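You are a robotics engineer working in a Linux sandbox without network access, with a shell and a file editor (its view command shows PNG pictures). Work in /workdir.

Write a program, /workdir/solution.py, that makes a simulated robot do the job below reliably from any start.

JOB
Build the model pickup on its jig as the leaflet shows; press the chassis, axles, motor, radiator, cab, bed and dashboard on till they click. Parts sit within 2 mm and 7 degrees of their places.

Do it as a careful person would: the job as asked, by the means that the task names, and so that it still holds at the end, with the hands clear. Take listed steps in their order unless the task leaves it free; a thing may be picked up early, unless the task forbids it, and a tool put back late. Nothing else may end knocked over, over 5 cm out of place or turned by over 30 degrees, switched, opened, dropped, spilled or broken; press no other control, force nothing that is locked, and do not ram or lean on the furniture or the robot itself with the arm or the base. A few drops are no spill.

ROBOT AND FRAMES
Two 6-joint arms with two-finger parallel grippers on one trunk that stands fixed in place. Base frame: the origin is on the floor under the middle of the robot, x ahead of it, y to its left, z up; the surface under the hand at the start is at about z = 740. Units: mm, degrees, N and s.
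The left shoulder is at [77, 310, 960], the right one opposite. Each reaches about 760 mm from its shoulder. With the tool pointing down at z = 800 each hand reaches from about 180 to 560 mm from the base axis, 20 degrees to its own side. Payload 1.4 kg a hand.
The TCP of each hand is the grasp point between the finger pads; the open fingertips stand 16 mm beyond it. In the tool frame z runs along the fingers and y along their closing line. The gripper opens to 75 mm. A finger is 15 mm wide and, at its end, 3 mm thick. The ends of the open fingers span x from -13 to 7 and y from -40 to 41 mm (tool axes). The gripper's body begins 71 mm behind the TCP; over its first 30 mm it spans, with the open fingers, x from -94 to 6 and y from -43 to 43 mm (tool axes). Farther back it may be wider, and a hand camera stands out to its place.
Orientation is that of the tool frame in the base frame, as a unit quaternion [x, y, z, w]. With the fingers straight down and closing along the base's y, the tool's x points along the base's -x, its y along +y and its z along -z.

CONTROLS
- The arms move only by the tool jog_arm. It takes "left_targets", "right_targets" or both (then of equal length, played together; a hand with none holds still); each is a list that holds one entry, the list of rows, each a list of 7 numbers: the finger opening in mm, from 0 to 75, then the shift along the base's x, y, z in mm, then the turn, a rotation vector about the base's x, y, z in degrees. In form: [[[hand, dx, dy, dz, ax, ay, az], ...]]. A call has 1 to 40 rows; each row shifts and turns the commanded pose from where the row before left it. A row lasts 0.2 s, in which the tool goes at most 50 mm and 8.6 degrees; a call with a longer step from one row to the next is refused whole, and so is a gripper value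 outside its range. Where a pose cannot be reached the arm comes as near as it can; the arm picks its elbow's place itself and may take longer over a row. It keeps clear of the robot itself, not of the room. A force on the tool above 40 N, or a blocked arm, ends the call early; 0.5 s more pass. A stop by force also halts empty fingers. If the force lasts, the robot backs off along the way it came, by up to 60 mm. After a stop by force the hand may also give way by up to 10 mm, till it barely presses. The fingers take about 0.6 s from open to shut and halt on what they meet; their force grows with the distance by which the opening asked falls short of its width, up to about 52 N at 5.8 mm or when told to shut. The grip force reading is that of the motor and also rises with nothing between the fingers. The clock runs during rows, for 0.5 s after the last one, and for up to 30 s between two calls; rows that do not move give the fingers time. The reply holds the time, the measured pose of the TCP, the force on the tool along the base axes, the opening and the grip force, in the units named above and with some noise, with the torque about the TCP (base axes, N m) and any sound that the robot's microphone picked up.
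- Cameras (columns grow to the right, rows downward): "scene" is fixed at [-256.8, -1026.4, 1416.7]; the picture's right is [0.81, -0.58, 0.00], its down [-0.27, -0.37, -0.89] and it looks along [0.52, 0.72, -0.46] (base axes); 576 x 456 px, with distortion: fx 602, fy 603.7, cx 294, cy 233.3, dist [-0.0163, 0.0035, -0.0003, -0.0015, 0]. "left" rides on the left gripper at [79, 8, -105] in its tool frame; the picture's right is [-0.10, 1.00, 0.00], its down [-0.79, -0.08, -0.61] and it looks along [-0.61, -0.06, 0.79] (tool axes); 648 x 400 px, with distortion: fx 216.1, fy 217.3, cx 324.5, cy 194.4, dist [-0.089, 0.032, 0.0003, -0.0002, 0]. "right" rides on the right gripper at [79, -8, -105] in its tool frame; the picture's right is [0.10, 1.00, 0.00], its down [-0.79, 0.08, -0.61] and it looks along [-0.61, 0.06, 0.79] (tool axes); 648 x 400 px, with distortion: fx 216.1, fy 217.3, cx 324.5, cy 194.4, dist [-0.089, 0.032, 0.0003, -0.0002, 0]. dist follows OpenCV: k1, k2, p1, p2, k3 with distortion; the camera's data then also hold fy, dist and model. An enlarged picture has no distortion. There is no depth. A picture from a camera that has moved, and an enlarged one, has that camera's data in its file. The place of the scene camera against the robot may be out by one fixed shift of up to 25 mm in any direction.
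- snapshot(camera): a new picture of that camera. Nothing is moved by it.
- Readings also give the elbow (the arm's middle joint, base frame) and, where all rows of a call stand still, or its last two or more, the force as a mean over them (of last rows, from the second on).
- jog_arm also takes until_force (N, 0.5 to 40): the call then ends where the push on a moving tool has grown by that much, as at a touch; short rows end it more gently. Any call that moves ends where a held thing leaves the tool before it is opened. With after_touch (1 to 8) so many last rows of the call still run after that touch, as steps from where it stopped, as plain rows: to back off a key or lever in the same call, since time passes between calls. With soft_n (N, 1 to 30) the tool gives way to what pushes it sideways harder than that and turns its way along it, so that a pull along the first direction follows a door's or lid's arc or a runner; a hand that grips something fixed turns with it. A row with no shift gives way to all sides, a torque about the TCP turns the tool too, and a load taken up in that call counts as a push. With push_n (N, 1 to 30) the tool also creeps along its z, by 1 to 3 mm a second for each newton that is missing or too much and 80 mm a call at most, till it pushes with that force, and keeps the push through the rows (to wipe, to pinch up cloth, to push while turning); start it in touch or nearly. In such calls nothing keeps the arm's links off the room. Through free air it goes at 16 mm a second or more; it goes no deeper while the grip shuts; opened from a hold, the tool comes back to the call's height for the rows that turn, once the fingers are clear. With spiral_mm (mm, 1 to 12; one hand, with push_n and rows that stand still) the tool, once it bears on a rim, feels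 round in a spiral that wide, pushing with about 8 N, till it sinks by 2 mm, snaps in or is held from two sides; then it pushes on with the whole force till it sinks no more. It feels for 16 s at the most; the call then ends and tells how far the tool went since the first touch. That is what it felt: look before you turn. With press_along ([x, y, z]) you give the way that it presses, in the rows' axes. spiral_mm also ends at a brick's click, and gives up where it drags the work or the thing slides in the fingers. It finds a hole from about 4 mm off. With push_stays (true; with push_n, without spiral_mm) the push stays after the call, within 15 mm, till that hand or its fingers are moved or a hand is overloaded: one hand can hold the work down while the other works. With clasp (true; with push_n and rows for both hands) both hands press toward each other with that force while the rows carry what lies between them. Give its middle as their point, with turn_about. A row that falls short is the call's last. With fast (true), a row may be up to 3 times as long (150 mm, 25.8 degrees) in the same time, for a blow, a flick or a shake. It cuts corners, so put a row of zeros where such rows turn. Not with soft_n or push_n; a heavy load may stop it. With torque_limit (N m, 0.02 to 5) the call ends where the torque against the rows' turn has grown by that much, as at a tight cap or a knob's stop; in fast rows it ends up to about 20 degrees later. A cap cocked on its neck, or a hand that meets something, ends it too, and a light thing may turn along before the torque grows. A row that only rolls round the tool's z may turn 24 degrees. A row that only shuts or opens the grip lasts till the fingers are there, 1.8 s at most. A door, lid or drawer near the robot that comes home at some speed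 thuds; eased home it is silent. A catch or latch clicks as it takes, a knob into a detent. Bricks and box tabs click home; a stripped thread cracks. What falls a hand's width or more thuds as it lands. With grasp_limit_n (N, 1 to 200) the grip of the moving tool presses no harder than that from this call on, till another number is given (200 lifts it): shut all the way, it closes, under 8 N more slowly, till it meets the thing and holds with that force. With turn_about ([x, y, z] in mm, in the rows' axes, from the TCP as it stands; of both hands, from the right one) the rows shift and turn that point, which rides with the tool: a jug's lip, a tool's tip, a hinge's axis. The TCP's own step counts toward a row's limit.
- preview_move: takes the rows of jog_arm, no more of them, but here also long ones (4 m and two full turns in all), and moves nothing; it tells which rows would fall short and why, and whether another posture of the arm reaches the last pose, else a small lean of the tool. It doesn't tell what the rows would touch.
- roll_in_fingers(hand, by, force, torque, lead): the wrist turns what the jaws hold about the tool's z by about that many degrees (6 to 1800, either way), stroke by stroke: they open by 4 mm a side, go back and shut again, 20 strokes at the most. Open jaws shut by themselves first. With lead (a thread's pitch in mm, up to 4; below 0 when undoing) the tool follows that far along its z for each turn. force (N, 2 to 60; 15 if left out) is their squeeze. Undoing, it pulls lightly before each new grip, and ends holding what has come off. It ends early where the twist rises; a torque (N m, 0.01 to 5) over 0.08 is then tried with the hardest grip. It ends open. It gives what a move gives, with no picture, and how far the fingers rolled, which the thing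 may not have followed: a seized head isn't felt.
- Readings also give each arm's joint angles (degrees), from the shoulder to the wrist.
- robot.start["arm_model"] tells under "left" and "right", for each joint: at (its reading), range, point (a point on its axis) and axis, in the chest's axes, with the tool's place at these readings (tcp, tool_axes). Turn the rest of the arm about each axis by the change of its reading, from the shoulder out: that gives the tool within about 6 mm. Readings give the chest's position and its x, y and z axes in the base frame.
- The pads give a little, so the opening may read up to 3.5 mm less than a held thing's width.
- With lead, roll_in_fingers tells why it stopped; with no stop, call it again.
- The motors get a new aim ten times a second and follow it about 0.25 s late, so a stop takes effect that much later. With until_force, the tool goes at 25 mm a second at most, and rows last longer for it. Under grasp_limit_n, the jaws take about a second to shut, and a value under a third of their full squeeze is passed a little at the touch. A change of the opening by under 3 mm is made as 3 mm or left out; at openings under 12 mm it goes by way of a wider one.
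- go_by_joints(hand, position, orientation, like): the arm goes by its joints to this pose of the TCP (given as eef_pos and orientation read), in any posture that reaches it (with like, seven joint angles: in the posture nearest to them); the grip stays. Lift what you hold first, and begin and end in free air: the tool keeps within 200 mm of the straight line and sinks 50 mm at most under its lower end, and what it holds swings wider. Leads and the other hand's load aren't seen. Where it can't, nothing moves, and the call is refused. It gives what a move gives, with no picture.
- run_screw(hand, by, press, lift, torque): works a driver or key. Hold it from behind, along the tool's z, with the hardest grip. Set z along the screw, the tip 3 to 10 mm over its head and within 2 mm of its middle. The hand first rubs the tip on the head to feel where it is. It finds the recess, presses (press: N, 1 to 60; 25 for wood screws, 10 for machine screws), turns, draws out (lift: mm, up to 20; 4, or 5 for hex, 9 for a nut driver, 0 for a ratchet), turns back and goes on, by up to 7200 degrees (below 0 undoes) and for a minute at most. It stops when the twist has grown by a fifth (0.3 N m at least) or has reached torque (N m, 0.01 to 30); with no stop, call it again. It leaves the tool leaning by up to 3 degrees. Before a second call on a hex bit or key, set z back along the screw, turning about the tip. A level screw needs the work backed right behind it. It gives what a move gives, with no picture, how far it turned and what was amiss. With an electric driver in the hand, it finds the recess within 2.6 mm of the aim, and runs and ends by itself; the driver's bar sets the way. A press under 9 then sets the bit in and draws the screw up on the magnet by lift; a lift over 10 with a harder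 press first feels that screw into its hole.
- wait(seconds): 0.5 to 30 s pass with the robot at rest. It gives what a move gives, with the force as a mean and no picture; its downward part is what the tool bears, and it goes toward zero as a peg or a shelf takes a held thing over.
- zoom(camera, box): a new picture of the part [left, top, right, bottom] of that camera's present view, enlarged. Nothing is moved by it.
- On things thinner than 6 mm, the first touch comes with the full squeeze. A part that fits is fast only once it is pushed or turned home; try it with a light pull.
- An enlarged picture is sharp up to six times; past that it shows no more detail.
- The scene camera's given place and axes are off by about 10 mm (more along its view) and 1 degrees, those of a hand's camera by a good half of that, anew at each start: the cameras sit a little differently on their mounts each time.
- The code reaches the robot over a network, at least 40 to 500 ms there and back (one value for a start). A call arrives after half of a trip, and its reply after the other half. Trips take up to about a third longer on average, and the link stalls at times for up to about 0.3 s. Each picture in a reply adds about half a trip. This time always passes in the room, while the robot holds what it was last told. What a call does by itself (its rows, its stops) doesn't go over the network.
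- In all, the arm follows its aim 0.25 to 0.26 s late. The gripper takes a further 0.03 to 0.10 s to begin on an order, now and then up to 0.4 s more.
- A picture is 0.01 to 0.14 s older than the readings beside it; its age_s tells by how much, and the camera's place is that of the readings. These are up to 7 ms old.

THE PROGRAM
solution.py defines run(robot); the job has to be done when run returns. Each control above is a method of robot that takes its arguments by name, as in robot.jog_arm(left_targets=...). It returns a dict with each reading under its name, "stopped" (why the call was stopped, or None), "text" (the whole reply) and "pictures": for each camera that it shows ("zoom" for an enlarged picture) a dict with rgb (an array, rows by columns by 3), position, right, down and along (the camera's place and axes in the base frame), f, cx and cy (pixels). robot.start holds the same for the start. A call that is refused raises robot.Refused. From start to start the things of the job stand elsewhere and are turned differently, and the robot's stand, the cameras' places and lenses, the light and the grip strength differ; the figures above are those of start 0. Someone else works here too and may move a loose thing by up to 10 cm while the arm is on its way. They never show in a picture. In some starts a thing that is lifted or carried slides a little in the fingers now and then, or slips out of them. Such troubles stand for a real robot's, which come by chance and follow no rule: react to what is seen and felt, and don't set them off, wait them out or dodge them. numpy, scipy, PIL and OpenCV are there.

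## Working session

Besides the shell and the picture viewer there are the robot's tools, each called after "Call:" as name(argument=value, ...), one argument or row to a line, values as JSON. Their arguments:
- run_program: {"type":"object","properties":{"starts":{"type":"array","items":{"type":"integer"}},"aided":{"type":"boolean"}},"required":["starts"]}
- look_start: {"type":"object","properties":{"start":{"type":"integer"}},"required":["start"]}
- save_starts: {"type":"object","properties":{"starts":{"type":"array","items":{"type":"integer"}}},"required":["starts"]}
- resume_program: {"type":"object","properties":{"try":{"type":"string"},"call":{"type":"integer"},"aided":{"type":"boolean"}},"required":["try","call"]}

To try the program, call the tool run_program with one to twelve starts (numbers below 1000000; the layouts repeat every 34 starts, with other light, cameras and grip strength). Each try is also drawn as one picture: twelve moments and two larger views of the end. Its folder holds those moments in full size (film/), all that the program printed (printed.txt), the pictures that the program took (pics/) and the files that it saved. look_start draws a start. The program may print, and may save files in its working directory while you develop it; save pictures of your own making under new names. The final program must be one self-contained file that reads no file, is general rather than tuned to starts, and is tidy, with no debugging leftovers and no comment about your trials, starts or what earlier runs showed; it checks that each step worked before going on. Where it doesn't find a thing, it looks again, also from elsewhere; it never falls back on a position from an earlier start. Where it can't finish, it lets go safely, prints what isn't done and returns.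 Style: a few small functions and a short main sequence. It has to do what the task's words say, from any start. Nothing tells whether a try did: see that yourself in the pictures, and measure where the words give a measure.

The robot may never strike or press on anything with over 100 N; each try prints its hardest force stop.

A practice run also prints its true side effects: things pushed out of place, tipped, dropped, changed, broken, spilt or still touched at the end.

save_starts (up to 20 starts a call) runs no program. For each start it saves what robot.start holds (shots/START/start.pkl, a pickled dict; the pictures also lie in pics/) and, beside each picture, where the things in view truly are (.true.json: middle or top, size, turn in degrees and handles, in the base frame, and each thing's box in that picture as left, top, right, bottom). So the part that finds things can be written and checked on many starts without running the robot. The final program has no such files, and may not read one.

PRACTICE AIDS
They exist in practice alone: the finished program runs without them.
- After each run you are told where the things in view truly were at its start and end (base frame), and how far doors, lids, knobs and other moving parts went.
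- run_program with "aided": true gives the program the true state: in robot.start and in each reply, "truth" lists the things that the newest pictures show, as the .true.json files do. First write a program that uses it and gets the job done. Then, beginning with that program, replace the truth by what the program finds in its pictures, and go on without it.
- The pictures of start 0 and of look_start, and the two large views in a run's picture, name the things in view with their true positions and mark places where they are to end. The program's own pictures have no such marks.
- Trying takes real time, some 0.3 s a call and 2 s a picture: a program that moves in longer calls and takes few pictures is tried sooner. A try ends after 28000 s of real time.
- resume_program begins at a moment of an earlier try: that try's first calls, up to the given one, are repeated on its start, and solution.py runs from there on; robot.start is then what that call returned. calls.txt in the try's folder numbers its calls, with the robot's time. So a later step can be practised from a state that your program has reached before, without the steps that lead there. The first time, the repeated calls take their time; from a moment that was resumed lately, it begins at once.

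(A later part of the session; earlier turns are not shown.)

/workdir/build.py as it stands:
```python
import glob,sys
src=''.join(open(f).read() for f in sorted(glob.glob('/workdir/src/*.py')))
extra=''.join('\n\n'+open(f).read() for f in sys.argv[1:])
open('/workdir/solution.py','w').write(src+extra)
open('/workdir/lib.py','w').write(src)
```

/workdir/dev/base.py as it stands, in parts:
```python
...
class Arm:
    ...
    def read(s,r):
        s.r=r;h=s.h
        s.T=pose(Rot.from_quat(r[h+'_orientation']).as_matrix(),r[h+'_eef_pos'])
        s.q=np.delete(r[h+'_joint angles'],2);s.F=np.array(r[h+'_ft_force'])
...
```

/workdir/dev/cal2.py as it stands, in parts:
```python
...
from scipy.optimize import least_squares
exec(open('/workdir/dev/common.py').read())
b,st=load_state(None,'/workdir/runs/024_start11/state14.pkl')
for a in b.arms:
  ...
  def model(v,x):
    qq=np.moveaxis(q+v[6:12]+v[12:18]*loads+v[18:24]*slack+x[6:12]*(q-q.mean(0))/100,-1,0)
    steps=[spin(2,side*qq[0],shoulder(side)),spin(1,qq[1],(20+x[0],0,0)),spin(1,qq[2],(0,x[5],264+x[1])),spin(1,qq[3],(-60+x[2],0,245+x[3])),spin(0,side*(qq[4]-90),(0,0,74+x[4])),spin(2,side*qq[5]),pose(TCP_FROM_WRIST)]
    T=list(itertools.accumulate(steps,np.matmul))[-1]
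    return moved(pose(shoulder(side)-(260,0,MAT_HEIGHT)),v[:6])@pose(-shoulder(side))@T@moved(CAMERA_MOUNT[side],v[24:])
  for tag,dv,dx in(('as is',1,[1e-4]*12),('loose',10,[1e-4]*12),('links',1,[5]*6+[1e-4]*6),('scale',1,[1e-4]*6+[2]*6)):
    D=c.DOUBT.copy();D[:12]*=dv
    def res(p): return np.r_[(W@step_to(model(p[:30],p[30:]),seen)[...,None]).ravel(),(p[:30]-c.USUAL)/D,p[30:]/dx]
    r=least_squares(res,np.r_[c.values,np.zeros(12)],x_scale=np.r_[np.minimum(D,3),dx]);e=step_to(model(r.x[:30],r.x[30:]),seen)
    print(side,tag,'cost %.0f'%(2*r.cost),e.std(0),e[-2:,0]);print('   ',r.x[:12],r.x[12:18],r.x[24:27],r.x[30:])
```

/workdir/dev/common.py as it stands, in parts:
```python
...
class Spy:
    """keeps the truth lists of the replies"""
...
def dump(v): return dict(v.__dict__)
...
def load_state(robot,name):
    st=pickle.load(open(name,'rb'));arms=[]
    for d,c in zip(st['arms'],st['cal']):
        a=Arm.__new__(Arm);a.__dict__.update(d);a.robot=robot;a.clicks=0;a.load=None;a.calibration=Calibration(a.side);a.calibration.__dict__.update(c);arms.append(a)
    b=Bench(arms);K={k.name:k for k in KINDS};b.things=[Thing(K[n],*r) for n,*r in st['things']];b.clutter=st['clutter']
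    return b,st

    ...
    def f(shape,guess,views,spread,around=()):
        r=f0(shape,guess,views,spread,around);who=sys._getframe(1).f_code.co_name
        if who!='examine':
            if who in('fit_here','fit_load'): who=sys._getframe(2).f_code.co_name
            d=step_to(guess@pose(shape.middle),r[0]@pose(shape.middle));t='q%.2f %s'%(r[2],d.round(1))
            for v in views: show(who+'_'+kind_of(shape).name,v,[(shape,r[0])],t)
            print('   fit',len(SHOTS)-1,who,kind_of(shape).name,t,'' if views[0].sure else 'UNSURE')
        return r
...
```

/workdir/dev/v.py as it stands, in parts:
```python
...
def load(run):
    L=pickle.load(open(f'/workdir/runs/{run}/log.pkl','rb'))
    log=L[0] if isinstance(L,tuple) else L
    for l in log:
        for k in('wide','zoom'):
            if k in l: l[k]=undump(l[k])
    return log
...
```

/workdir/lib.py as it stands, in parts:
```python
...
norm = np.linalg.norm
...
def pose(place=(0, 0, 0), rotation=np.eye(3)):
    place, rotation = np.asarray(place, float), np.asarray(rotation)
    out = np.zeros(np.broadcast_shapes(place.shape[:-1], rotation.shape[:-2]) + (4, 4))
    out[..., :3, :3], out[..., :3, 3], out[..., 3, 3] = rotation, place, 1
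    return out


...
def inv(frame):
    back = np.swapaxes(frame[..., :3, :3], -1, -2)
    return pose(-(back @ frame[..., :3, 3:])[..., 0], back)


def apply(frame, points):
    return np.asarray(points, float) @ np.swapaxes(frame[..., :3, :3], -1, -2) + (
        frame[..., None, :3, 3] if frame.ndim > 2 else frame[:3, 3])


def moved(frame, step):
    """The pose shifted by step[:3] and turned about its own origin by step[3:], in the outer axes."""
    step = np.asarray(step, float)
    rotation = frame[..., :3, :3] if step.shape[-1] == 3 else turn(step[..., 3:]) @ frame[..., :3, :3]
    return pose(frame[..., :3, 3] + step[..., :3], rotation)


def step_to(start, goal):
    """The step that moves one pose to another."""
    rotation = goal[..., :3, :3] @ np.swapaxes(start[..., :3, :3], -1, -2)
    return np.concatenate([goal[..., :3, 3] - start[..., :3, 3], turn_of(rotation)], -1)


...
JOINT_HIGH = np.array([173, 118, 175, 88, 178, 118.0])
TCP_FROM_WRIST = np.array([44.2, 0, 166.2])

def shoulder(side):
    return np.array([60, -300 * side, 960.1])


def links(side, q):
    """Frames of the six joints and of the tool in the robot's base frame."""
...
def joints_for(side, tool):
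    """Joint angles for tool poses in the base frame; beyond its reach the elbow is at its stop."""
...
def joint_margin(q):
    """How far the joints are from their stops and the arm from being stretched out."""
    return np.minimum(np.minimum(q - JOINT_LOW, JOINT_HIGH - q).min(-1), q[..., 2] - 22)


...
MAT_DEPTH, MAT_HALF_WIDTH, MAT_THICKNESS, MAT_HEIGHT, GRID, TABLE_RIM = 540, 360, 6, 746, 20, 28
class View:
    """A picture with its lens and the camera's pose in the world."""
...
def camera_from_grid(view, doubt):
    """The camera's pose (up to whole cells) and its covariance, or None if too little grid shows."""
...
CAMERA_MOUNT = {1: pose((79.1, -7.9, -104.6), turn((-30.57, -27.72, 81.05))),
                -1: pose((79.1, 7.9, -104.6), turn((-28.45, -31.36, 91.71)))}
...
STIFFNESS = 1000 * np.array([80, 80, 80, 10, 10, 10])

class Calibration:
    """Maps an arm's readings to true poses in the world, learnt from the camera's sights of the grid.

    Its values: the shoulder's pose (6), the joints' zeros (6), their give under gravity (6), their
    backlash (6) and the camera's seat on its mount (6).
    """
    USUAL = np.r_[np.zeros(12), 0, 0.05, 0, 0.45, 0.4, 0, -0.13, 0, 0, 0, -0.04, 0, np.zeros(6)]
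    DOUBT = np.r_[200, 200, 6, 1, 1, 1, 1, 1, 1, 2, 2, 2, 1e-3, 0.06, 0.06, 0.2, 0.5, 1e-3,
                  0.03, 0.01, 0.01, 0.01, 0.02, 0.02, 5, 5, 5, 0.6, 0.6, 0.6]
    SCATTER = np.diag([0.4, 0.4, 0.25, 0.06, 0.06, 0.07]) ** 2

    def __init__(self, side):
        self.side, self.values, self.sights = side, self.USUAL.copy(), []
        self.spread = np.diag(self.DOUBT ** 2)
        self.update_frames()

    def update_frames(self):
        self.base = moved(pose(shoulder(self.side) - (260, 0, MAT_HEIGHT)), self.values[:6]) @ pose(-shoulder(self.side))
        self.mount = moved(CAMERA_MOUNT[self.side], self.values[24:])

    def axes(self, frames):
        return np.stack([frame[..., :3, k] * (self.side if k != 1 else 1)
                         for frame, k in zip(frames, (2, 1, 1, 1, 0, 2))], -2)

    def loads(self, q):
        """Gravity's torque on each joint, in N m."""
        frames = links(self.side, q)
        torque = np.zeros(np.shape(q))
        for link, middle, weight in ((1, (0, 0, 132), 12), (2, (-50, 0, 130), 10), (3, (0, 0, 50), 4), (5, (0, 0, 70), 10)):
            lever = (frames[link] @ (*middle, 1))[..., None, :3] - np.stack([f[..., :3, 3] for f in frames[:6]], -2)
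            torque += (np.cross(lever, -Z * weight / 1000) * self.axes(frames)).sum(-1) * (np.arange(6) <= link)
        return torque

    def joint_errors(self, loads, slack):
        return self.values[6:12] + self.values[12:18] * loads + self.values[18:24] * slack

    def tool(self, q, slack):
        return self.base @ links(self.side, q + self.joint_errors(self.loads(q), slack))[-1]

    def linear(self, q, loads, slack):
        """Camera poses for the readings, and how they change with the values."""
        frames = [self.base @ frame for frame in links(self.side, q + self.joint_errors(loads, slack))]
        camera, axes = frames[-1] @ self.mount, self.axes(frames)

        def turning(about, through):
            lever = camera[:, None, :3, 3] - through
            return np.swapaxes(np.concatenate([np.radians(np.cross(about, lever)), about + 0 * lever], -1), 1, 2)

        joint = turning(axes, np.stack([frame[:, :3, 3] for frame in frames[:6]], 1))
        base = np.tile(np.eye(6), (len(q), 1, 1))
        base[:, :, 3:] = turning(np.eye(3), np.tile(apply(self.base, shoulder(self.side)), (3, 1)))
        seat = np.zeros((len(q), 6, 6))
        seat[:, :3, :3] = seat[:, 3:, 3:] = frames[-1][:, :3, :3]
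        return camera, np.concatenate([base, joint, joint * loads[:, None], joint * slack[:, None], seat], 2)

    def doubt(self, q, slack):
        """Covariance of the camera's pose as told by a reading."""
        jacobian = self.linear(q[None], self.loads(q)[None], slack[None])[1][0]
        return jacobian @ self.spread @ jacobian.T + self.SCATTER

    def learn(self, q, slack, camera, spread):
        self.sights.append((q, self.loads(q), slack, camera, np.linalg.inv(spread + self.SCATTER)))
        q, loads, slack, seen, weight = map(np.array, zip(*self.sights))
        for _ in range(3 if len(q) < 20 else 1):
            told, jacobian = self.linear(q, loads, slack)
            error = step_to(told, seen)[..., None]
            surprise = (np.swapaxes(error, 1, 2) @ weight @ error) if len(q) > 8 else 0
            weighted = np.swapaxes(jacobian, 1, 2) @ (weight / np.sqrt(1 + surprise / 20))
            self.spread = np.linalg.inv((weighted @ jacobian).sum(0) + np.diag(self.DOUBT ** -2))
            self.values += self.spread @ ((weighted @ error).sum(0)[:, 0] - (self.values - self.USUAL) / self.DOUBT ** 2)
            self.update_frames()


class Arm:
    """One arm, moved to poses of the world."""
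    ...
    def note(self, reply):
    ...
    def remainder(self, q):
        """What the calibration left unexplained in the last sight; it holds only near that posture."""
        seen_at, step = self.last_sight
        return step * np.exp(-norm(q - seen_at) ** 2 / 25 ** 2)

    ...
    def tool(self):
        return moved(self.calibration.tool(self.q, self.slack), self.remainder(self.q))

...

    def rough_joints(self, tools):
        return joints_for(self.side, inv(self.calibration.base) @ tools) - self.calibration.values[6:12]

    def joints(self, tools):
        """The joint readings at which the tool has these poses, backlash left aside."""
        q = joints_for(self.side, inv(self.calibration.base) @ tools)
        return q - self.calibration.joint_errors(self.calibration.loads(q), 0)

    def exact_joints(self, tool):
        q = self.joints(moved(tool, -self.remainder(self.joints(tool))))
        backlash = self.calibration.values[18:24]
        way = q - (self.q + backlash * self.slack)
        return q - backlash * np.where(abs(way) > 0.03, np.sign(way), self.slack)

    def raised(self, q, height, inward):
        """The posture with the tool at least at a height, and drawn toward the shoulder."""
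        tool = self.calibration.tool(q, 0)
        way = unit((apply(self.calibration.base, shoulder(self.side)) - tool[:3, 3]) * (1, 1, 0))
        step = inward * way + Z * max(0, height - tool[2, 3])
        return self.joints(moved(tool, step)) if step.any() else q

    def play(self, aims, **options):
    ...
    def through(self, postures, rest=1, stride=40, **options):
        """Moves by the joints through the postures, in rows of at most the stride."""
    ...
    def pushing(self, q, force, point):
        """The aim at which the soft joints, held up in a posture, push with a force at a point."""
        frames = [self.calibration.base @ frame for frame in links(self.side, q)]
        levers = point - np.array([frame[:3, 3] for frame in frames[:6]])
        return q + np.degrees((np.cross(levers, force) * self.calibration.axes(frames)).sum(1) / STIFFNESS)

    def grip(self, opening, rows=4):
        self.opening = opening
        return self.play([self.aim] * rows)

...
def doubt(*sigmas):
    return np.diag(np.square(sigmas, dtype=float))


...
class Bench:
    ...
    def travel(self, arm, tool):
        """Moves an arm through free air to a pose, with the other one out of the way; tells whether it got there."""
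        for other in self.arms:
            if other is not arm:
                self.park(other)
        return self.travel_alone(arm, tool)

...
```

```bash
cd /workdir; export OMP_NUM_THREADS=1 OPENBLAS_NUM_THREADS=1; python - <<'E'
s=open('dev/cal2.py').read()
s=s.replace("qq=np.moveaxis(q+v[6:12]","q1=joints_for(side,moved(links(side,q)[-1],x[12:15]));qq=np.moveaxis(q1+v[6:12]")
s=s.replace("(('as is',1,[1e-4]*12),('loose',10,[1e-4]*12),('links',1,[5]*6+[1e-4]*6),('scale',1,[1e-4]*6+[2]*6))","(('const',3,[1e-4]*12+[25]*3),('const+links',3,[3]*6+[1e-4]*6+[25]*3))").replace("np.zeros(12)]","np.zeros(15)]")
open('dev/cal3.py','w').write(s)
E
python dev/cal3.py
```

```text
1 const cost 824 [0.96 0.57 0.37 0.06 0.07 0.07] [-5.05 -4.14]
    [ 44.95 -11.12 101.69   0.11  -0.58   0.02   0.02  -0.79   0.3    5.4    0.26   2.79] [-0.    0.09 -0.02  0.59  0.69  0.  ] [ 2.11  2.17 -4.39] [  -0.     -0.      0.     -0.     -0.     -0.     -0.      0.     -0.     -0.      0.     -0.     -2.67   -0.24 -108.57]
1 const+links cost 471 [0.62 0.48 0.3  0.06 0.07 0.07] [-0.02 -3.45]
    [ 31.88 -14.39 -23.41   0.13  -0.72   0.04   0.04  -0.44   0.34   5.47   0.25   2.83] [-0.    0.08 -0.09  0.63  0.6  -0.  ] [ 2.06  2.09 -4.69] [ 1.08 -2.1   0.28 -2.11 -0.73 -0.48  0.   -0.    0.    0.    0.   -0.   12.69  3.91 16.36]
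-1 const cost 484 [0.55 0.47 0.25 0.06 0.06 0.07] [-0.22  0.04]
    [ 25.02 -23.83 -14.17  -0.11  -0.92  -0.22   0.22   0.29  -0.21  -0.63   1.43   2.21] [-0.    0.05 -0.01  0.51  0.54 -0.  ] [ -0.26  -1.11 -11.13] [ 0.    0.   -0.    0.    0.   -0.    0.    0.    0.    0.    0.    0.   -7.02 14.05 12.55]
-1 const+links cost 478 [0.55 0.47 0.23 0.06 0.05 0.07] [-0.18  0.07]
    [ 22.21 -23.09   5.53  -0.11  -0.92  -0.21   0.21   0.16  -0.08  -0.64   1.44   2.2 ] [-0.    0.05 -0.02  0.51  0.54 -0.  ] [ -0.24  -1.1  -11.17] [ 0.71  0.14  0.03 -0.05  0.04 -0.24  0.    0.   -0.    0.    0.    0.   -4.66 13.53 -7.47]
```

```bash
cd /workdir; cat > dev/x13.py <<'E'
def run(robot):
    robot=Spy(robot);b,st=load_state(robot,'/workdir/runs/013_start11/state.pkl');R,L=b.arms;a=R;out=[]
    for h,j5,pitch,zw in ((5,-85,180,350),(40,40,180,360),(22,-90,165,340),(-10,-100,180,370)):
      for j2 in (90,65,52,44,37,31,26,21,17):
        qs=np.array([(h,j1,j2,pitch-j1-j2,90,j5) for j1 in np.arange(10,100,.5)]);T=a.calibration.tool(qs,0);k=abs(T[:,2,3]-(zw-240)).argmin();q=qs[k]
        if q[3]>86: print('skip',q);continue
        if j2==90: b.travel(a,T[k])
        ok=a.through([q],rest=3);q0=a.q;r=robot.snapshot(camera='right');a.note(r);p=r['pictures']['right']
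        told=a.calibration.tool(a.q,a.slack)@a.calibration.mount;f=camera_from_grid(View(p,told),(6,.3))
        print(ok,a.q.round(0),abs(a.q-q0).max().round(2),None if f is None else step_to(told,f[0]))
        if f: out.append((a.q,a.calibration.loads(a.q),a.slack,f[0],np.linalg.inv(f[1]+a.calibration.SCATTER),a.reply['right_joint angles']))
    pickle.dump(out,open('sights.pkl','wb'))
E
python build.py dev/common.py dev/x13.py
```

```text
(no output)
```

Call:
resume_program(
  try="013_start11",
  call=77,
)

```text
start 11: the program crashed; ended at 134 s after 3 calls; force stops 0; side effects: none; picture: runs/026_start11/film.png
truly, at the start (base frame, mm): chrome truck bumper middle [282.0, 311.0, 754.0], turned 118.0 degrees; whitewall wheel middle [384.0, 311.0, 773.0], turned -90.0 degrees; whitewall wheel middle [430.0, 311.0, 773.0], turned -90.0 degrees; chrome truck bumper middle [302.0, 177.0, 754.0], turned -106.0 degrees; whitewall wheel middle [476.0, 311.0, 773.0], turned -90.0 degrees; whitewall wheel middle [522.0, 311.0, 773.0], turned -90.0 degrees; tan bucket seat middle [249.0, -246.0, 763.0], turned -165.0 degrees; tan bucket seat middle [521.0, 39.0, 763.0], turned -59.0 degrees; chrome windshield middle [398.0, -224.0, 761.0], turned -111.0 degrees; chrome roll bar middle [254.0, -293.0, 769.0], turned 125.0 degrees; white fuel tank middle [319.0, -311.0, 760.0], turned 2.0 degrees; black chassis middle [323.0, 10.0, 754.0], turned -90.0 degrees; gray axle middle [372.0, -28.0, 751.0], turned -176.0 degrees; gray axle middle [472.0, 175.0, 751.0], turned 14.0 degrees; yellow truck motor middle [383.0, 205.0, 765.0], turned -90.0 degrees; chrome radiator shell middle [264.0, 28.0, 753.0], turned -141.0 degrees
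truly, at the end (base frame, mm): chrome truck bumper middle [282.0, 311.0, 754.0], turned 118.0 degrees; whitewall wheel middle [384.0, 311.0, 773.0], turned -90.0 degrees; whitewall wheel middle [430.0, 311.0, 773.0], turned -90.0 degrees; chrome truck bumper middle [302.0, 177.0, 754.0], turned -106.0 degrees; whitewall wheel middle [476.0, 311.0, 773.0], turned -90.0 degrees; whitewall wheel middle [522.0, 311.0, 773.0], turned -90.0 degrees; tan bucket seat middle [249.0, -246.0, 763.0], turned -165.0 degrees; tan bucket seat middle [521.0, 39.0, 763.0], turned -59.0 degrees; chrome windshield middle [398.0, -224.0, 761.0], turned -111.0 degrees; chrome roll bar middle [254.0, -293.0, 769.0], turned 125.0 degrees; white fuel tank middle [319.0, -311.0, 760.0], turned 2.0 degrees; black chassis middle [323.0, 10.0, 754.0], turned -90.0 degrees; gray axle middle [372.0, -28.0, 751.0], turned -176.0 degrees; gray axle middle [472.0, 175.0, 751.0], turned 14.0 degrees; yellow truck motor middle [383.0, 205.0, 765.0], turned -90.0 degrees; chrome radiator shell middle [264.0, 28.0, 753.0], turned -141.0 degrees
Traceback (most recent call last):
  File "solution.py", line 1893, in run
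    ok=a.through([q],rest=3);q0=a.q;r=robot.snapshot(camera='right');a.note(r);p=r['pictures']['right']
                                                                     ~~~~~~^^^
  File "solution.py", line 697, in note
    self.reading = pose(reply[self.name + "_eef_pos"], Rotation.from_quat(reply[self.name + "_orientation"]).as_matrix())
                        ~~~~~^^^^^^^^^^^^^^^^^^^^^^^^
KeyError: 'right_eef_pos'
```

```bash
cd /workdir; python - <<'E'
s=open('dev/x13.py').read()
s=s.replace("r=robot.snapshot(camera='right');a.note(r);","a.note(robot.wait(seconds=1));r=robot.snapshot(camera='right');")
open('dev/x13.py','w').write(s)
E
python build.py dev/common.py dev/x13.py
```

```text
(no output)
```

Call:
resume_program(
  try="013_start11",
  call=77,
)

```text
start 11: the program ran to its end; ended at 236 s after 88 calls; force stops 3, the hardest at 40 N; side effects: none; picture: runs/027_start11/film.png
truly, at the start (base frame, mm): chrome truck bumper middle [282.0, 311.0, 754.0], turned 118.0 degrees; whitewall wheel middle [384.0, 311.0, 773.0], turned -90.0 degrees; whitewall wheel middle [430.0, 311.0, 773.0], turned -90.0 degrees; chrome truck bumper middle [302.0, 177.0, 754.0], turned -106.0 degrees; whitewall wheel middle [476.0, 311.0, 773.0], turned -90.0 degrees; whitewall wheel middle [522.0, 311.0, 773.0], turned -90.0 degrees; tan bucket seat middle [249.0, -246.0, 763.0], turned -165.0 degrees; tan bucket seat middle [521.0, 39.0, 763.0], turned -59.0 degrees; chrome windshield middle [398.0, -224.0, 761.0], turned -111.0 degrees; chrome roll bar middle [254.0, -293.0, 769.0], turned 125.0 degrees; white fuel tank middle [319.0, -311.0, 760.0], turned 2.0 degrees; black chassis middle [323.0, 10.0, 754.0], turned -90.0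 degrees; gray axle middle [372.0, -28.0, 751.0], turned -176.0 degrees; gray axle middle [472.0, 175.0, 751.0], turned 14.0 degrees; yellow truck motor middle [383.0, 205.0, 765.0], turned -90.0 degrees; chrome radiator shell middle [264.0, 28.0, 753.0], turned -141.0 degrees
truly, at the end (base frame, mm): chrome truck bumper middle [282.0, 311.0, 754.0], turned 118.0 degrees; whitewall wheel middle [384.0, 311.0, 773.0], turned -90.0 degrees; whitewall wheel middle [430.0, 311.0, 773.0], turned -90.0 degrees; chrome truck bumper middle [302.0, 177.0, 754.0], turned -106.0 degrees; whitewall wheel middle [476.0, 311.0, 773.0], turned -90.0 degrees; whitewall wheel middle [522.0, 311.0, 773.0], turned -90.0 degrees; tan bucket seat middle [249.0, -246.0, 763.0], turned -165.0 degrees; tan bucket seat middle [521.0, 39.0, 763.0], turned -59.0 degrees; chrome windshield middle [398.0, -224.0, 761.0], turned -111.0 degrees; chrome roll bar middle [254.0, -293.0, 769.0], turned 125.0 degrees; white fuel tank middle [319.0, -311.0, 760.0], turned 2.0 degrees; black chassis middle [323.0, 10.0, 754.0], turned -90.0 degrees; gray axle middle [372.0, -28.0, 751.0], turned -176.0 degrees; gray axle middle [472.0, 175.0, 751.0], turned 14.0 degrees; yellow truck motor middle [383.0, 205.0, 765.0], turned -90.0 degrees; chrome radiator shell middle [264.0, 28.0, 753.0], turned -141.0 degrees
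13  0.03 -0.03]
True [  5.  47.  65.  67.  90. -85.] 0.05 [-0.62 -0.84  0.02  0.09 -0.13 -0.06]
True [  5.  54.  53.  73.  90. -85.] 0.15 [-1.72 -0.89 -0.13  0.12 -0.2  -0.03]
True [  5.  59.  45.  77.  90. -85.] 0.36 [-3.37 -1.11 -0.65  0.14 -0.13 -0.06]
True [  5.  62.  37.  76.  90. -85.] 0.19 [-6.22 -1.47 -1.41  0.02 -0.54 -0.05]
True [  5.  64.  32.  72.  90. -85.] 0.25 [ 8.91 -1.79 -2.26  0.05 -0.77 -0.02]
False [  5.  68.  30.  69.  90. -85.] 1.04 [ 4.49 -2.18 -4.77  0.13 -0.02 -0.07]
skip [  5.   70.5  21.   88.5  90.  -85. ]
skip [  5.   72.5  17.   90.5  90.  -85. ]
True [41. 30. 89. 60. 90. 40.] 0.0 [ 0.88 -0.62  0.55  0.09  0.18  0.05]
True [40. 45. 65. 70. 90. 40.] 0.03 [ 0.86 -1.32  0.52  0.08  0.11 -0.07]
True [40. 52. 52. 76. 90. 40.] 0.04 [ 0.91 -1.78  0.39  0.05  0.08 -0.17]
True [40. 56. 45. 79. 90. 40.] 0.06 [ 0.53 -2.44 -0.05  0.06  0.07 -0.14]
True [40. 60. 38. 80. 90. 40.] 0.1 [-0.19 -3.3  -0.95  0.17 -0.15 -0.16]
True [40. 62. 33. 78. 90. 40.] 0.22 [-0.9  -4.34 -1.81  0.14 -0.34 -0.2 ]
skip [40. 67. 26. 87. 90. 40.]
skip [40.  69.5 21.  89.5 90.  40. ]
skip [40.  71.5 17.  91.5 90.  40. ]
True [ 23.  33.  90.  43.  90. -89.] 0.02 [ 0.75 -0.08 -0.21  0.06  0.01  0.1 ]
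True [ 22.  47.  65.  53.  90. -89.] 0.0 [-0.   -1.33  0.    0.12 -0.06 -0.03]
True [ 22.  54.  53.  58.  90. -90.] 0.18 [-0.54 -2.13 -0.41  0.13 -0.06 -0.07]
True [ 22.  58.  45.  62.  90. -90.] 0.1 [-2.13 -2.52 -0.24  0.14 -0.1  -0.16]
True [ 22.  61.  38.  67.  90. -89.] 0.25 [-4.44 -3.41 -0.58  0.18 -0.08 -0.11]
True [ 22.  64.  32.  69.  90. -89.] 0.18 [-8.36 -4.89 -1.53  0.14 -0.15  0.02]
True [ 22.  66.  29.  70.  90. -89.] 0.56 [ 6.56 -6.65 -3.11  0.18 -0.17 -0.06]
False [ 23.  67.  28.  72.  91. -89.] 0.96 [ 7.04 -3.06 -4.15  0.07  0.    0.29]
False [ 23.  68.  29.  71.  91. -90.] 0.48 [ 5.62 -3.5  -4.26  0.04  0.03  0.24]
True [ -10.   29.   87.   63.   89. -100.] 0.37 [-0.38  0.78  0.28  0.06  0.02  0.09]
True [ -11.   44.   63.   71.   89. -100.] 0.27 [-0.28  1.1   0.56 -0.   -0.12  0.1 ]
True [ -10.   51.   50.   77.   89. -100.] 0.61 [-1.24  0.8   0.02  0.05 -0.16  0.1 ]
True [ -10.   56.   41.   77.   89. -100.] 0.15 [-2.42  1.42 -0.76 -0.03 -0.32  0.14]
True [ -10.   61.   32.   75.   89. -100.] 1.54 [-7.41  3.41 -2.86 -0.11 -0.73  0.19]
True [ -10.   63.   30.   71.   89. -100.] 0.0 [ 8.35  4.2  -4.86 -0.18 -0.79  0.18]
skip [ -10.    65.5   26.    88.5   90.  -100. ]
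skip [ -10.   68.   21.   91.   90. -100.]
skip [ -10.   70.   17.   93.   90. -100.]
```

```bash
cd /workdir; export OMP_NUM_THREADS=1 OPENBLAS_NUM_THREADS=1; cat > dev/cal4.py <<'E'
import sys,json,pickle;sys.path.insert(0,'/workdir')
from lib import *
from scipy.optimize import least_squares
exec(open('/workdir/dev/common.py').read())
b,st=load_state(None,'/workdir/runs/024_start11/state14.pkl')
for a in b.arms:
  c=a.calibration;S=list(c.sights);side=a.side
  if side==1:
    for s in pickle.load(open('/workdir/runs/027_start11/sights.pkl','rb')):
        t=c.tool(s[0],s[2])@c.mount
        if s[3][0,3]-t[0,3]>3: s[3][0,3]-=20
        if s[0][2]>31.5: S.append(s[:5])
  q,loads,slack,seen,w=map(np.array,zip(*S));W=np.swapaxes(np.linalg.cholesky(w),1,2)
  def jac(q):
    F=links(side,q);ax=c.axes(F);lev=F[-1][:,None,:3,3]-np.stack([f[:,:3,3] for f in F[:6]],1)
    return np.swapaxes(np.concatenate([np.radians(np.cross(ax,lev)),ax],-1),1,2)
  def model(v,x,mode):
    q1=q+v[6:12]+v[12:18]*loads+v[18:24]*slack
    J=jac(q if mode==0 else q1);dq=np.linalg.solve(J,np.tile(np.r_[x[:3],0,0,0],(len(q),1))[...,None])[...,0]
    T=links(side,q1+dq)[-1]
    return moved(pose(shoulder(side)-(260,0,MAT_HEIGHT)),v[:6])@pose(-shoulder(side))@T@moved(CAMERA_MOUNT[side],v[24:])
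  for mode in(0,1):
    D=c.DOUBT.copy();D[2]=10;dx=np.array([20,20,20])
    def res(p): return np.r_[(W@step_to(model(p[:30],p[30:],mode),seen)[...,None]).ravel(),(p[:30]-c.USUAL)/D,p[30:]/dx]
    x0=np.r_[c.values[:3]-(22.5,-10,0)];v0=c.values.copy();v0[:3]-=x0
    r=least_squares(res,np.r_[v0,x0],x_scale=np.r_[np.minimum(D,3),3,3,3],loss='soft_l1',f_scale=2);e=step_to(model(r.x[:30],r.x[30:],mode),seen)
    print(side,mode,len(q),'cost %.0f'%(2*r.cost),e.std(0));print('   ',r.x[:12],r.x[12:18],r.x[24:27],r.x[30:])
    if side==1 and mode==0:
        for k in np.argsort(q[:,2])[:8]: print(q[k].round(0),e[k])
E
python dev/cal4.py
```

```text
1 0 87 cost 610 [0.55 0.46 0.29 0.07 0.14 0.08]
    [ 23.77 -13.8    1.05   0.12  -0.8    0.03   0.03  -0.06   0.38   4.97   0.25   2.65] [-0.    0.05 -0.    0.59  0.61 -0.  ] [ 2.08  2.42 -4.79] [20.18  2.73 -5.66]
[  5.  64.  32.  72.  90. -85.] [-0.94 -0.81  0.44  0.02 -0.7  -0.05]
[ 22.  64.  32.  69.  90. -89.] [ 0.07 -0.65  0.71  0.09 -0.06  0.  ]
[ -10.   61.   32.   75.   89. -100.] [-0.    1.69 -0.52 -0.14 -0.62  0.13]
[40. 62. 33. 78. 90. 40.] [ 2.88  0.2  -0.56  0.15 -0.46 -0.19]
[  5.  62.  37.  76.  90. -85.] [-0.42 -0.86 -0.26 -0.01 -0.47 -0.07]
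[40. 60. 38. 80. 90. 40.] [ 1.87 -0.19 -0.48  0.19 -0.29 -0.14]
[ 22.  61.  38.  67.  90. -89.] [-0.43 -0.96  0.3   0.13  0.01 -0.12]
[ -10.   56.   41.   77.   89. -100.] [ 0.23  0.55 -0.08 -0.07 -0.22  0.09]
1 1 87 cost 626 [0.57 0.47 0.29 0.08 0.14 0.08]
    [ 24.96 -13.33  -2.71   0.06  -0.55   0.03   0.03  -0.3    0.39   5.     0.21   2.66] [-0.    0.05 -0.02  0.61  0.66  0.  ] [ 2.12  2.42 -4.8 ] [18.78  2.27 -2.14]
-1 0 78 cost 411 [0.56 0.48 0.25 0.06 0.06 0.07]
    [ 16.1  -14.01  -6.8   -0.12  -0.92  -0.22   0.22   0.38  -0.25  -0.63   1.45   2.08] [ 0.    0.05 -0.01  0.51  0.54  0.  ] [ -0.23  -1.4  -11.17] [1.94 4.3  5.33]
-1 1 78 cost 413 [0.56 0.49 0.25 0.06 0.05 0.07]
    [18.32 -9.02 -0.63 -0.12 -0.91 -0.22  0.22  0.4  -0.26 -0.62  1.45  2.08] [-0.    0.05 -0.01  0.51  0.53  0.  ] [ -0.24  -1.41 -11.18] [-0.37 -0.68 -0.77]
```

```bash
cd /workdir; export OMP_NUM_THREADS=1 OPENBLAS_NUM_THREADS=1; cat > /tmp/t.py <<'E'
import sys,json,pickle,glob;sys.path.insert(0,'/workdir')
from lib import *
np.set_printoptions(precision=2,suppress=True,linewidth=200)
A=[];B=[]
for f in sorted(glob.glob('/workdir/runs/012_*/log.pkl')):
    log,truth,off,cal=pickle.load(open(f,'rb'))
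    for side,c in zip((1,-1),cal):
        v=c['values'] if isinstance(c,dict) else c if isinstance(c,np.ndarray) else c[0]
        d=v[:3]-(260,0,746)-off;print(f[14:25],side,off,d,v[3:6],v[6:12]);A.append(np.r_[v[6:12]*(side,1,1,1,side,side),1]);B.append(d)
A,B=np.array(A),np.array(B);x=np.linalg.lstsq(A,B,rcond=None)[0];print(x.T,(A@x-B).std(0))
E
python /tmp/t.py
```

```text
012_start0/ 1 [-237.   90. -746.] [-1.45 -0.47 -2.85] [-0.11 -1.41 -0.07] [-0.07  0.65 -0.16 -0.02 -0.66 -0.6 ]
012_start0/ -1 [-237.   90. -746.] [ 9.54 -1.82 -3.26] [ 0.03 -0.31 -0.31] [ 0.31 -0.59  0.31  2.1   1.85 -0.95]
012_start10 1 [-237.   90. -746.] [-18.65   5.41  -3.52] [-0.15 -0.93 -0.18] [-0.18 -0.17 -0.75 -3.59 -0.59 -5.35]
012_start10 -1 [-237.   90. -746.] [12.94 -0.13 -4.03] [ 0.18 -0.87  0.08] [-0.08  0.25 -0.25  3.57  0.01  1.36]
012_start15 1 [-187.  -10. -746.] [-1.17 -2.57 -2.  ] [-0.07 -1.46 -0.11] [-0.11  0.66  0.31 -0.42 -0.78  1.56]
012_start15 -1 [-187.  -10. -746.] [ 3.15  2.69 -1.98] [ 0.09 -0.73  0.1 ] [-0.1   0.31  0.23  0.76 -0.95  1.37]
012_start18 1 [-287.  140. -746.] [-10.63   1.84  -2.08] [-0.04 -0.87  0.21] [ 0.21  0.35 -0.48 -1.75  1.38 -0.  ]
012_start18 -1 [-287.  140. -746.] [-6.73  2.25 -1.14] [ 0.13 -0.56  0.16] [-0.16 -0.35  0.35 -1.63 -1.07  1.43]
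012_start3/ 1 [-287.   90. -746.] [15.63 -0.23 -8.29] [ 0.51 -0.84 -0.09] [-0.09  0.24 -1.    5.49 -0.26 -0.29]
012_start3/ -1 [-287.   90. -746.] [-5.93  4.64 -1.33] [ 0.2  -0.88  0.35] [-0.35  0.16  0.01 -1.15 -2.79  1.32]
012_start4/ 1 [-287.   90. -746.] [-10.67  -0.94  -1.56] [ 0.05 -0.88  0.04] [ 0.04  0.18 -0.4  -1.95 -0.06  0.53]
012_start4/ -1 [-287.   90. -746.] [-5.01  0.42 -1.16] [ 0.01 -1.46  0.03] [-0.03  0.96 -0.04 -0.86 -0.02  0.39]
012_start5/ 1 [-287.   90. -746.] [-1.75  1.71 -1.8 ] [ 0.01 -0.53  0.05] [ 0.05 -0.64  0.4  -0.85  0.18 -2.09]
012_start5/ -1 [-287.   90. -746.] [ 6.43 -0.63 -2.07] [-0.2  -1.07 -0.02] [ 0.02  0.52  0.36  1.45  0.19 -1.36]
012_start6/ 1 [-237.  -60. -746.] [-9.22 -2.45 -2.15] [-0.13 -1.04 -0.23] [-0.23  0.23  0.24 -2.01 -1.83  0.77]
012_start6/ -1 [-237.  -60. -746.] [ 9.86 -0.1  -4.51] [-0.17 -0.91 -0.25] [ 0.25  0.41 -0.22  2.94  1.61  0.17]
012_start7/ 1 [-337.   40. -746.] [ 0.44  3.13 -3.14] [ 0.05 -1.08  0.26] [ 0.26  0.25  0.19  0.08  1.35 -2.4 ]
012_start7/ -1 [-337.   40. -746.] [ 1.25  0.2  -2.6 ] [-0.01 -1.07 -0.08] [ 0.08  0.15  0.64 -0.03  0.82  1.34]
012_start8/ 1 [-287.  -10. -746.] [-8.68  5.08 -2.88] [ 0.12 -0.99  0.2 ] [ 0.2   0.62 -0.49 -1.29  1.75 -4.27]
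012_start8/ -1 [-287.  -10. -746.] [ 4.71  1.47 -3.77] [-0.14 -1.09 -0.03] [0.03 0.34 0.16 1.38 0.2  0.79]
[[  2.53  -0.33   4.62   4.08  -0.41  -0.09  -1.12]
 [-12.15   0.04   0.38  -0.04   2.65  -0.82   0.23]
 [  2.32   0.25   1.62  -0.52   0.     0.23  -2.57]] [0.5  0.46 0.55]
```

```bash
cd /workdir
python - <<'E'
s=open('src/05_arm.py').read()
a=s.index('class Calibration');b=s.index('    def doubt(self, q, slack)')
s=s[:a]+'''class Calibration:
    """Maps an arm's readings to true poses in the world, learnt from the camera's sights of the grid.

    Its values: the shoulder's pose (6), the joints' zeros (6), their give under gravity (6), their
    backlash (6) and the camera's seat on its mount (6). The joints make up for the shift that their
    zeros give the TCP in the home posture.
    """
    USUAL = np.r_[np.zeros(12), 0, 0.05, 0, 0.45, 0.4, 0, -0.13, 0, 0, 0, -0.04, 0, np.zeros(6)]
    DOUBT = np.r_[200, 200, 6, 1, 1, 1, 1, 1, 1, 3, 2, 2, 1e-3, 0.06, 0.06, 0.2, 0.5, 1e-3,
                  0.03, 0.01, 0.01, 0.01, 0.02, 0.02, 5, 5, 5, 0.6, 0.6, 0.6]
    SCATTER = np.diag([0.4, 0.4, 0.25, 0.06, 0.06, 0.07]) ** 2
    HOME = np.array([0, 6, 100, 74, 90, 0])

    def __init__(self, side):
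        self.side, self.values, self.sights = side, self.USUAL.copy(), []
        self.spread, home = np.diag(self.DOUBT ** 2), links(side, self.HOME)
        self.making_up = -self.jacobian(home, home[-1][:3, 3]) * np.c_[[1, 1, 1, 0, 0, 0]]
        self.update_frames()

    def update_frames(self):
        self.base = moved(pose(shoulder(self.side) - (260, 0, MAT_HEIGHT)), self.values[:6]) @ pose(-shoulder(self.side))
        self.zeros, self.backlash = self.values[6:12], self.values[18:24]
        self.shift, self.mount = self.making_up[:3] @ self.zeros, moved(CAMERA_MOUNT[self.side], self.values[24:])

    def jacobian(self, frames, point):
        """The step of a point of the hand for a degree of each joint."""
        axes = np.stack([frame[..., :3, k] * (self.side if k != 1 else 1) for frame, k in zip(frames, (2, 1, 1, 1, 0, 2))], -2)
        return turning(axes, point[..., None, :] - np.stack([frame[..., :3, 3] for frame in frames[:6]], -2))

    def effects(self, q, slack):
        """How the zeros, the give and the backlash turn the joints away from their readings."""
        frames, loads = links(self.side, np.maximum(q, (-np.inf, -np.inf, 25, -np.inf, -np.inf, -np.inf))), 0
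        for link, middle, weight in ((1, (0, 0, 132), 12), (2, (-50, 0, 130), 10), (3, (0, 0, 50), 4), (5, (0, 0, 70), 10)):
            rise = self.jacobian(frames, (frames[link] @ (*middle, 1))[..., :3])[..., 2, :]
            loads = loads - np.degrees(rise) * weight / 1000 * (np.arange(6) <= link)
        zeros = np.eye(6) + np.linalg.solve(self.jacobian(frames, frames[-1][..., :3, 3]) + 1e-6 * np.eye(6), self.making_up)
        return np.concatenate([zeros, np.eye(6) * loads[..., None], np.eye(6) * (slack + 0 * q)[..., None]], -1)

    def tool(self, q, slack):
        return self.base @ links(self.side, q + self.effects(q, slack) @ self.values[6:24])[-1]

    def linear(self, q, effects):
        """Camera poses for the readings, and how they change with the values."""
        frames = [self.base @ frame for frame in links(self.side, q + effects @ self.values[6:24])]
        camera = frames[-1] @ self.mount
        base, seat = np.tile(np.eye(6), (2, len(q), 1, 1))
        base[:, :, 3:] = turning(np.eye(3), camera[:, None, :3, 3] - apply(self.base, shoulder(self.side)))
        seat[:, :3, :3] = seat[:, 3:, 3:] = frames[-1][:, :3, :3]
        return camera, np.concatenate([base, self.jacobian(frames, camera[:, :3, 3]) @ effects, seat], 2)

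'''+s[b:]
s=s.replace("self.linear(q[None], self.loads(q)[None], slack[None])","self.linear(q[None], self.effects(q, slack)[None])")
s=s.replace("self.sights.append((q, self.loads(q), slack, camera,","self.sights.append((q, self.effects(q, slack), camera,")
s=s.replace("q, loads, slack, seen, weight = map","q, effects, seen, weight = map").replace("self.linear(q, loads, slack)","self.linear(q, effects)")
s=s.replace('''class Calibration:''','''def turning(axes, levers):
    """The steps, as columns, of points at the ends of levers that turn by a degree about axes."""
    return np.swapaxes(np.concatenate([np.radians(np.cross(axes, levers)), axes + 0 * levers], -1), -1, -2)


class Calibration:''')
a=s.index('    def rough_joints');b=s.index('    def raised')
s=s[:a]+'''    def rough_joints(self, tools):
        return joints_for(self.side, moved(inv(self.calibration.base) @ tools, -self.calibration.shift)) - self.calibration.zeros

    def joints(self, tools):
        """The joint readings at which the tool has these poses, backlash left aside."""
        q = rough = self.rough_joints(tools)
        for _ in range(3):
            q = q + (rough - self.rough_joints(self.calibration.tool(q, 0))).clip(-4, 4)
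        return q

    def exact_joints(self, tool):
        q = self.joints(moved(tool, -self.remainder(self.rough_joints(tool))))
        way = q - (self.q + self.calibration.backlash * self.slack)
        return q - self.calibration.backlash * np.where(abs(way) > 0.03, np.sign(way), self.slack)

    def margin(self, tools):
        """How far the joints, as read and as they truly stand, are from their stops in these poses."""
        read, true = self.rough_joints(tools), joints_for(self.side, inv(self.calibration.base) @ tools)
        return np.min([joint_margin(read), joint_margin(true), read[..., 2] - STRETCHED - norm(self.calibration.shift)], 0)

'''+s[b:]
a=s.index('        frames = [self.calibration.base @ frame for frame in links(self.side, q)]');b=s.index('    def grip')
s=s[:a]+'''        frames = [self.calibration.base @ frame for frame in links(self.side, q)]
        torque = np.degrees(force @ self.calibration.jacobian(frames, point - self.calibration.base[:3, :3] @ self.calibration.shift)[:3])
        return q + np.degrees(torque / STIFFNESS)

'''+s[b:]
open('src/05_arm.py','w').write(s)
s=open('src/01_geometry.py').read()
s=s.replace("q[..., 2] - 22)","q[..., 2] - STRETCHED)").replace("TCP_FROM_WRIST = np","STRETCHED = 22\nTCP_FROM_WRIST = np")
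open('src/01_geometry.py','w').write(s)
E
python build.py; cat > /tmp/t.py <<'E'
import sys,json,pickle,time;sys.path.insert(0,'/workdir')
from lib import *
np.set_printoptions(precision=2,suppress=True,linewidth=200)
st=pickle.load(open('/workdir/runs/024_start11/state14.pkl','rb'))
for side,d in zip((1,-1),st['cal']):
    c=Calibration(side);S=list(d['sights']);print(abs(c.effects(S[0][0],0)[:,6:12].diagonal()-S[0][1]).max())
    for q,l,slack,cam,w in S: c.learn(q,slack,cam,np.linalg.inv(w)-c.SCATTER)
    q,ef,seen,w=map(np.array,zip(*c.sights));e=step_to(c.linear(q,ef)[0],seen);print(e.std(0),c.values[:12],c.shift)
    if side==1:
        for s in pickle.load(open('/workdir/runs/027_start11/sights.pkl','rb')):
            if 36<s[0][2]<54: print(s[0].round(0),step_to(c.tool(s[0],s[2])@c.mount,s[3]))
    a=Arm.__new__(Arm);a.side=side;a.calibration=c
    for j2 in(100,60,45,40,35):
        q=np.array([10,55,j2,60,90,0.]);T=c.tool(q,0);t=time.time();print(j2,a.joints(T)-q,a.margin(T),time.time()-t)
E
OMP_NUM_THREADS=1 python /tmp/t.py
```

```text
1.7763568394002505e-15
[0.35 0.34 0.27 0.06 0.06 0.06] [ 21.22 -10.07  -2.17   0.11  -0.82   0.16  -0.06  -0.17   0.38   5.08   0.31   2.62] [22.97 -0.86 -3.24]
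[  5.  54.  53.  73.  90. -85.] [ 0.4  -0.98  0.04  0.11 -0.21 -0.07]
[  5.  59.  45.  77.  90. -85.] [ 0.74 -1.03  0.11  0.13 -0.16 -0.09]
[  5.  62.  37.  76.  90. -85.] [ 2.04 -1.06  0.43  0.02 -0.53 -0.09]
[40. 52. 52. 76. 90. 40.] [ 1.31 -0.26  0.07  0.11 -0.1  -0.19]
[40. 56. 45. 79. 90. 40.] [ 1.58 -0.36 -0.1   0.12 -0.1  -0.15]
[40. 60. 38. 80. 90. 40.] [ 2.31 -0.05 -0.38  0.24 -0.31 -0.18]
[ 22.  54.  53.  58.  90. -90.] [ 0.69 -1.33 -0.42  0.12 -0.02 -0.09]
[ 22.  58.  45.  62.  90. -90.] [ 0.64 -1.11  0.22  0.13 -0.07 -0.18]
[ 22.  61.  38.  67.  90. -89.] [ 0.89 -0.99  0.67  0.18 -0.04 -0.15]
[ -10.   51.   50.   77.   89. -100.] [ 0.9  -0.46  0.62  0.03 -0.15  0.04]
[ -10.   56.   41.   77.   89. -100.] [ 2.23 -0.26  0.65 -0.04 -0.29  0.08]
100 [ 0.  0.  0. -0. -0.  0.] 19.680346143175043 0.001665353775024414
60 [ 0. -0.  0. -0.  0.  0.] 16.244341925333334 0.0015835762023925781
45 [ 0.   -0.06  0.13 -0.06  0.    0.  ] 3.8225573710553213 0.001561880111694336
40 [ 0.   -0.37  0.76 -0.39  0.    0.  ] -0.8200576904963697 0.001500844955444336
35 [ 0.   -1.88  3.84 -1.96  0.    0.  ] -6.829657809026569 0.0015294551849365234
8.881784197001252e-16
[0.53 0.49 0.25 0.06 0.06 0.07] [21.55 -9.19 -2.62 -0.12 -0.91  0.02  0.45  0.36 -0.22 -0.6   1.45  2.09] [-3.54 -0.57  1.16]
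100 [-0. -0.  0. -0.  0. -0.] 28.487520110386917 0.0015730857849121094
60 [ 0.  0. -0.  0. -0.  0.] 27.93433110277349 0.0014827251434326172
45 [ 0.  0. -0.  0. -0.  0.] 19.183504487561247 0.0014810562133789062
40 [ 0.  0. -0.  0. -0.  0.] 14.2186302488294 0.0015125274658203125
35 [ 0.  0. -0.  0. -0.  0.] 9.297273528922902 0.0014901161193847656
```

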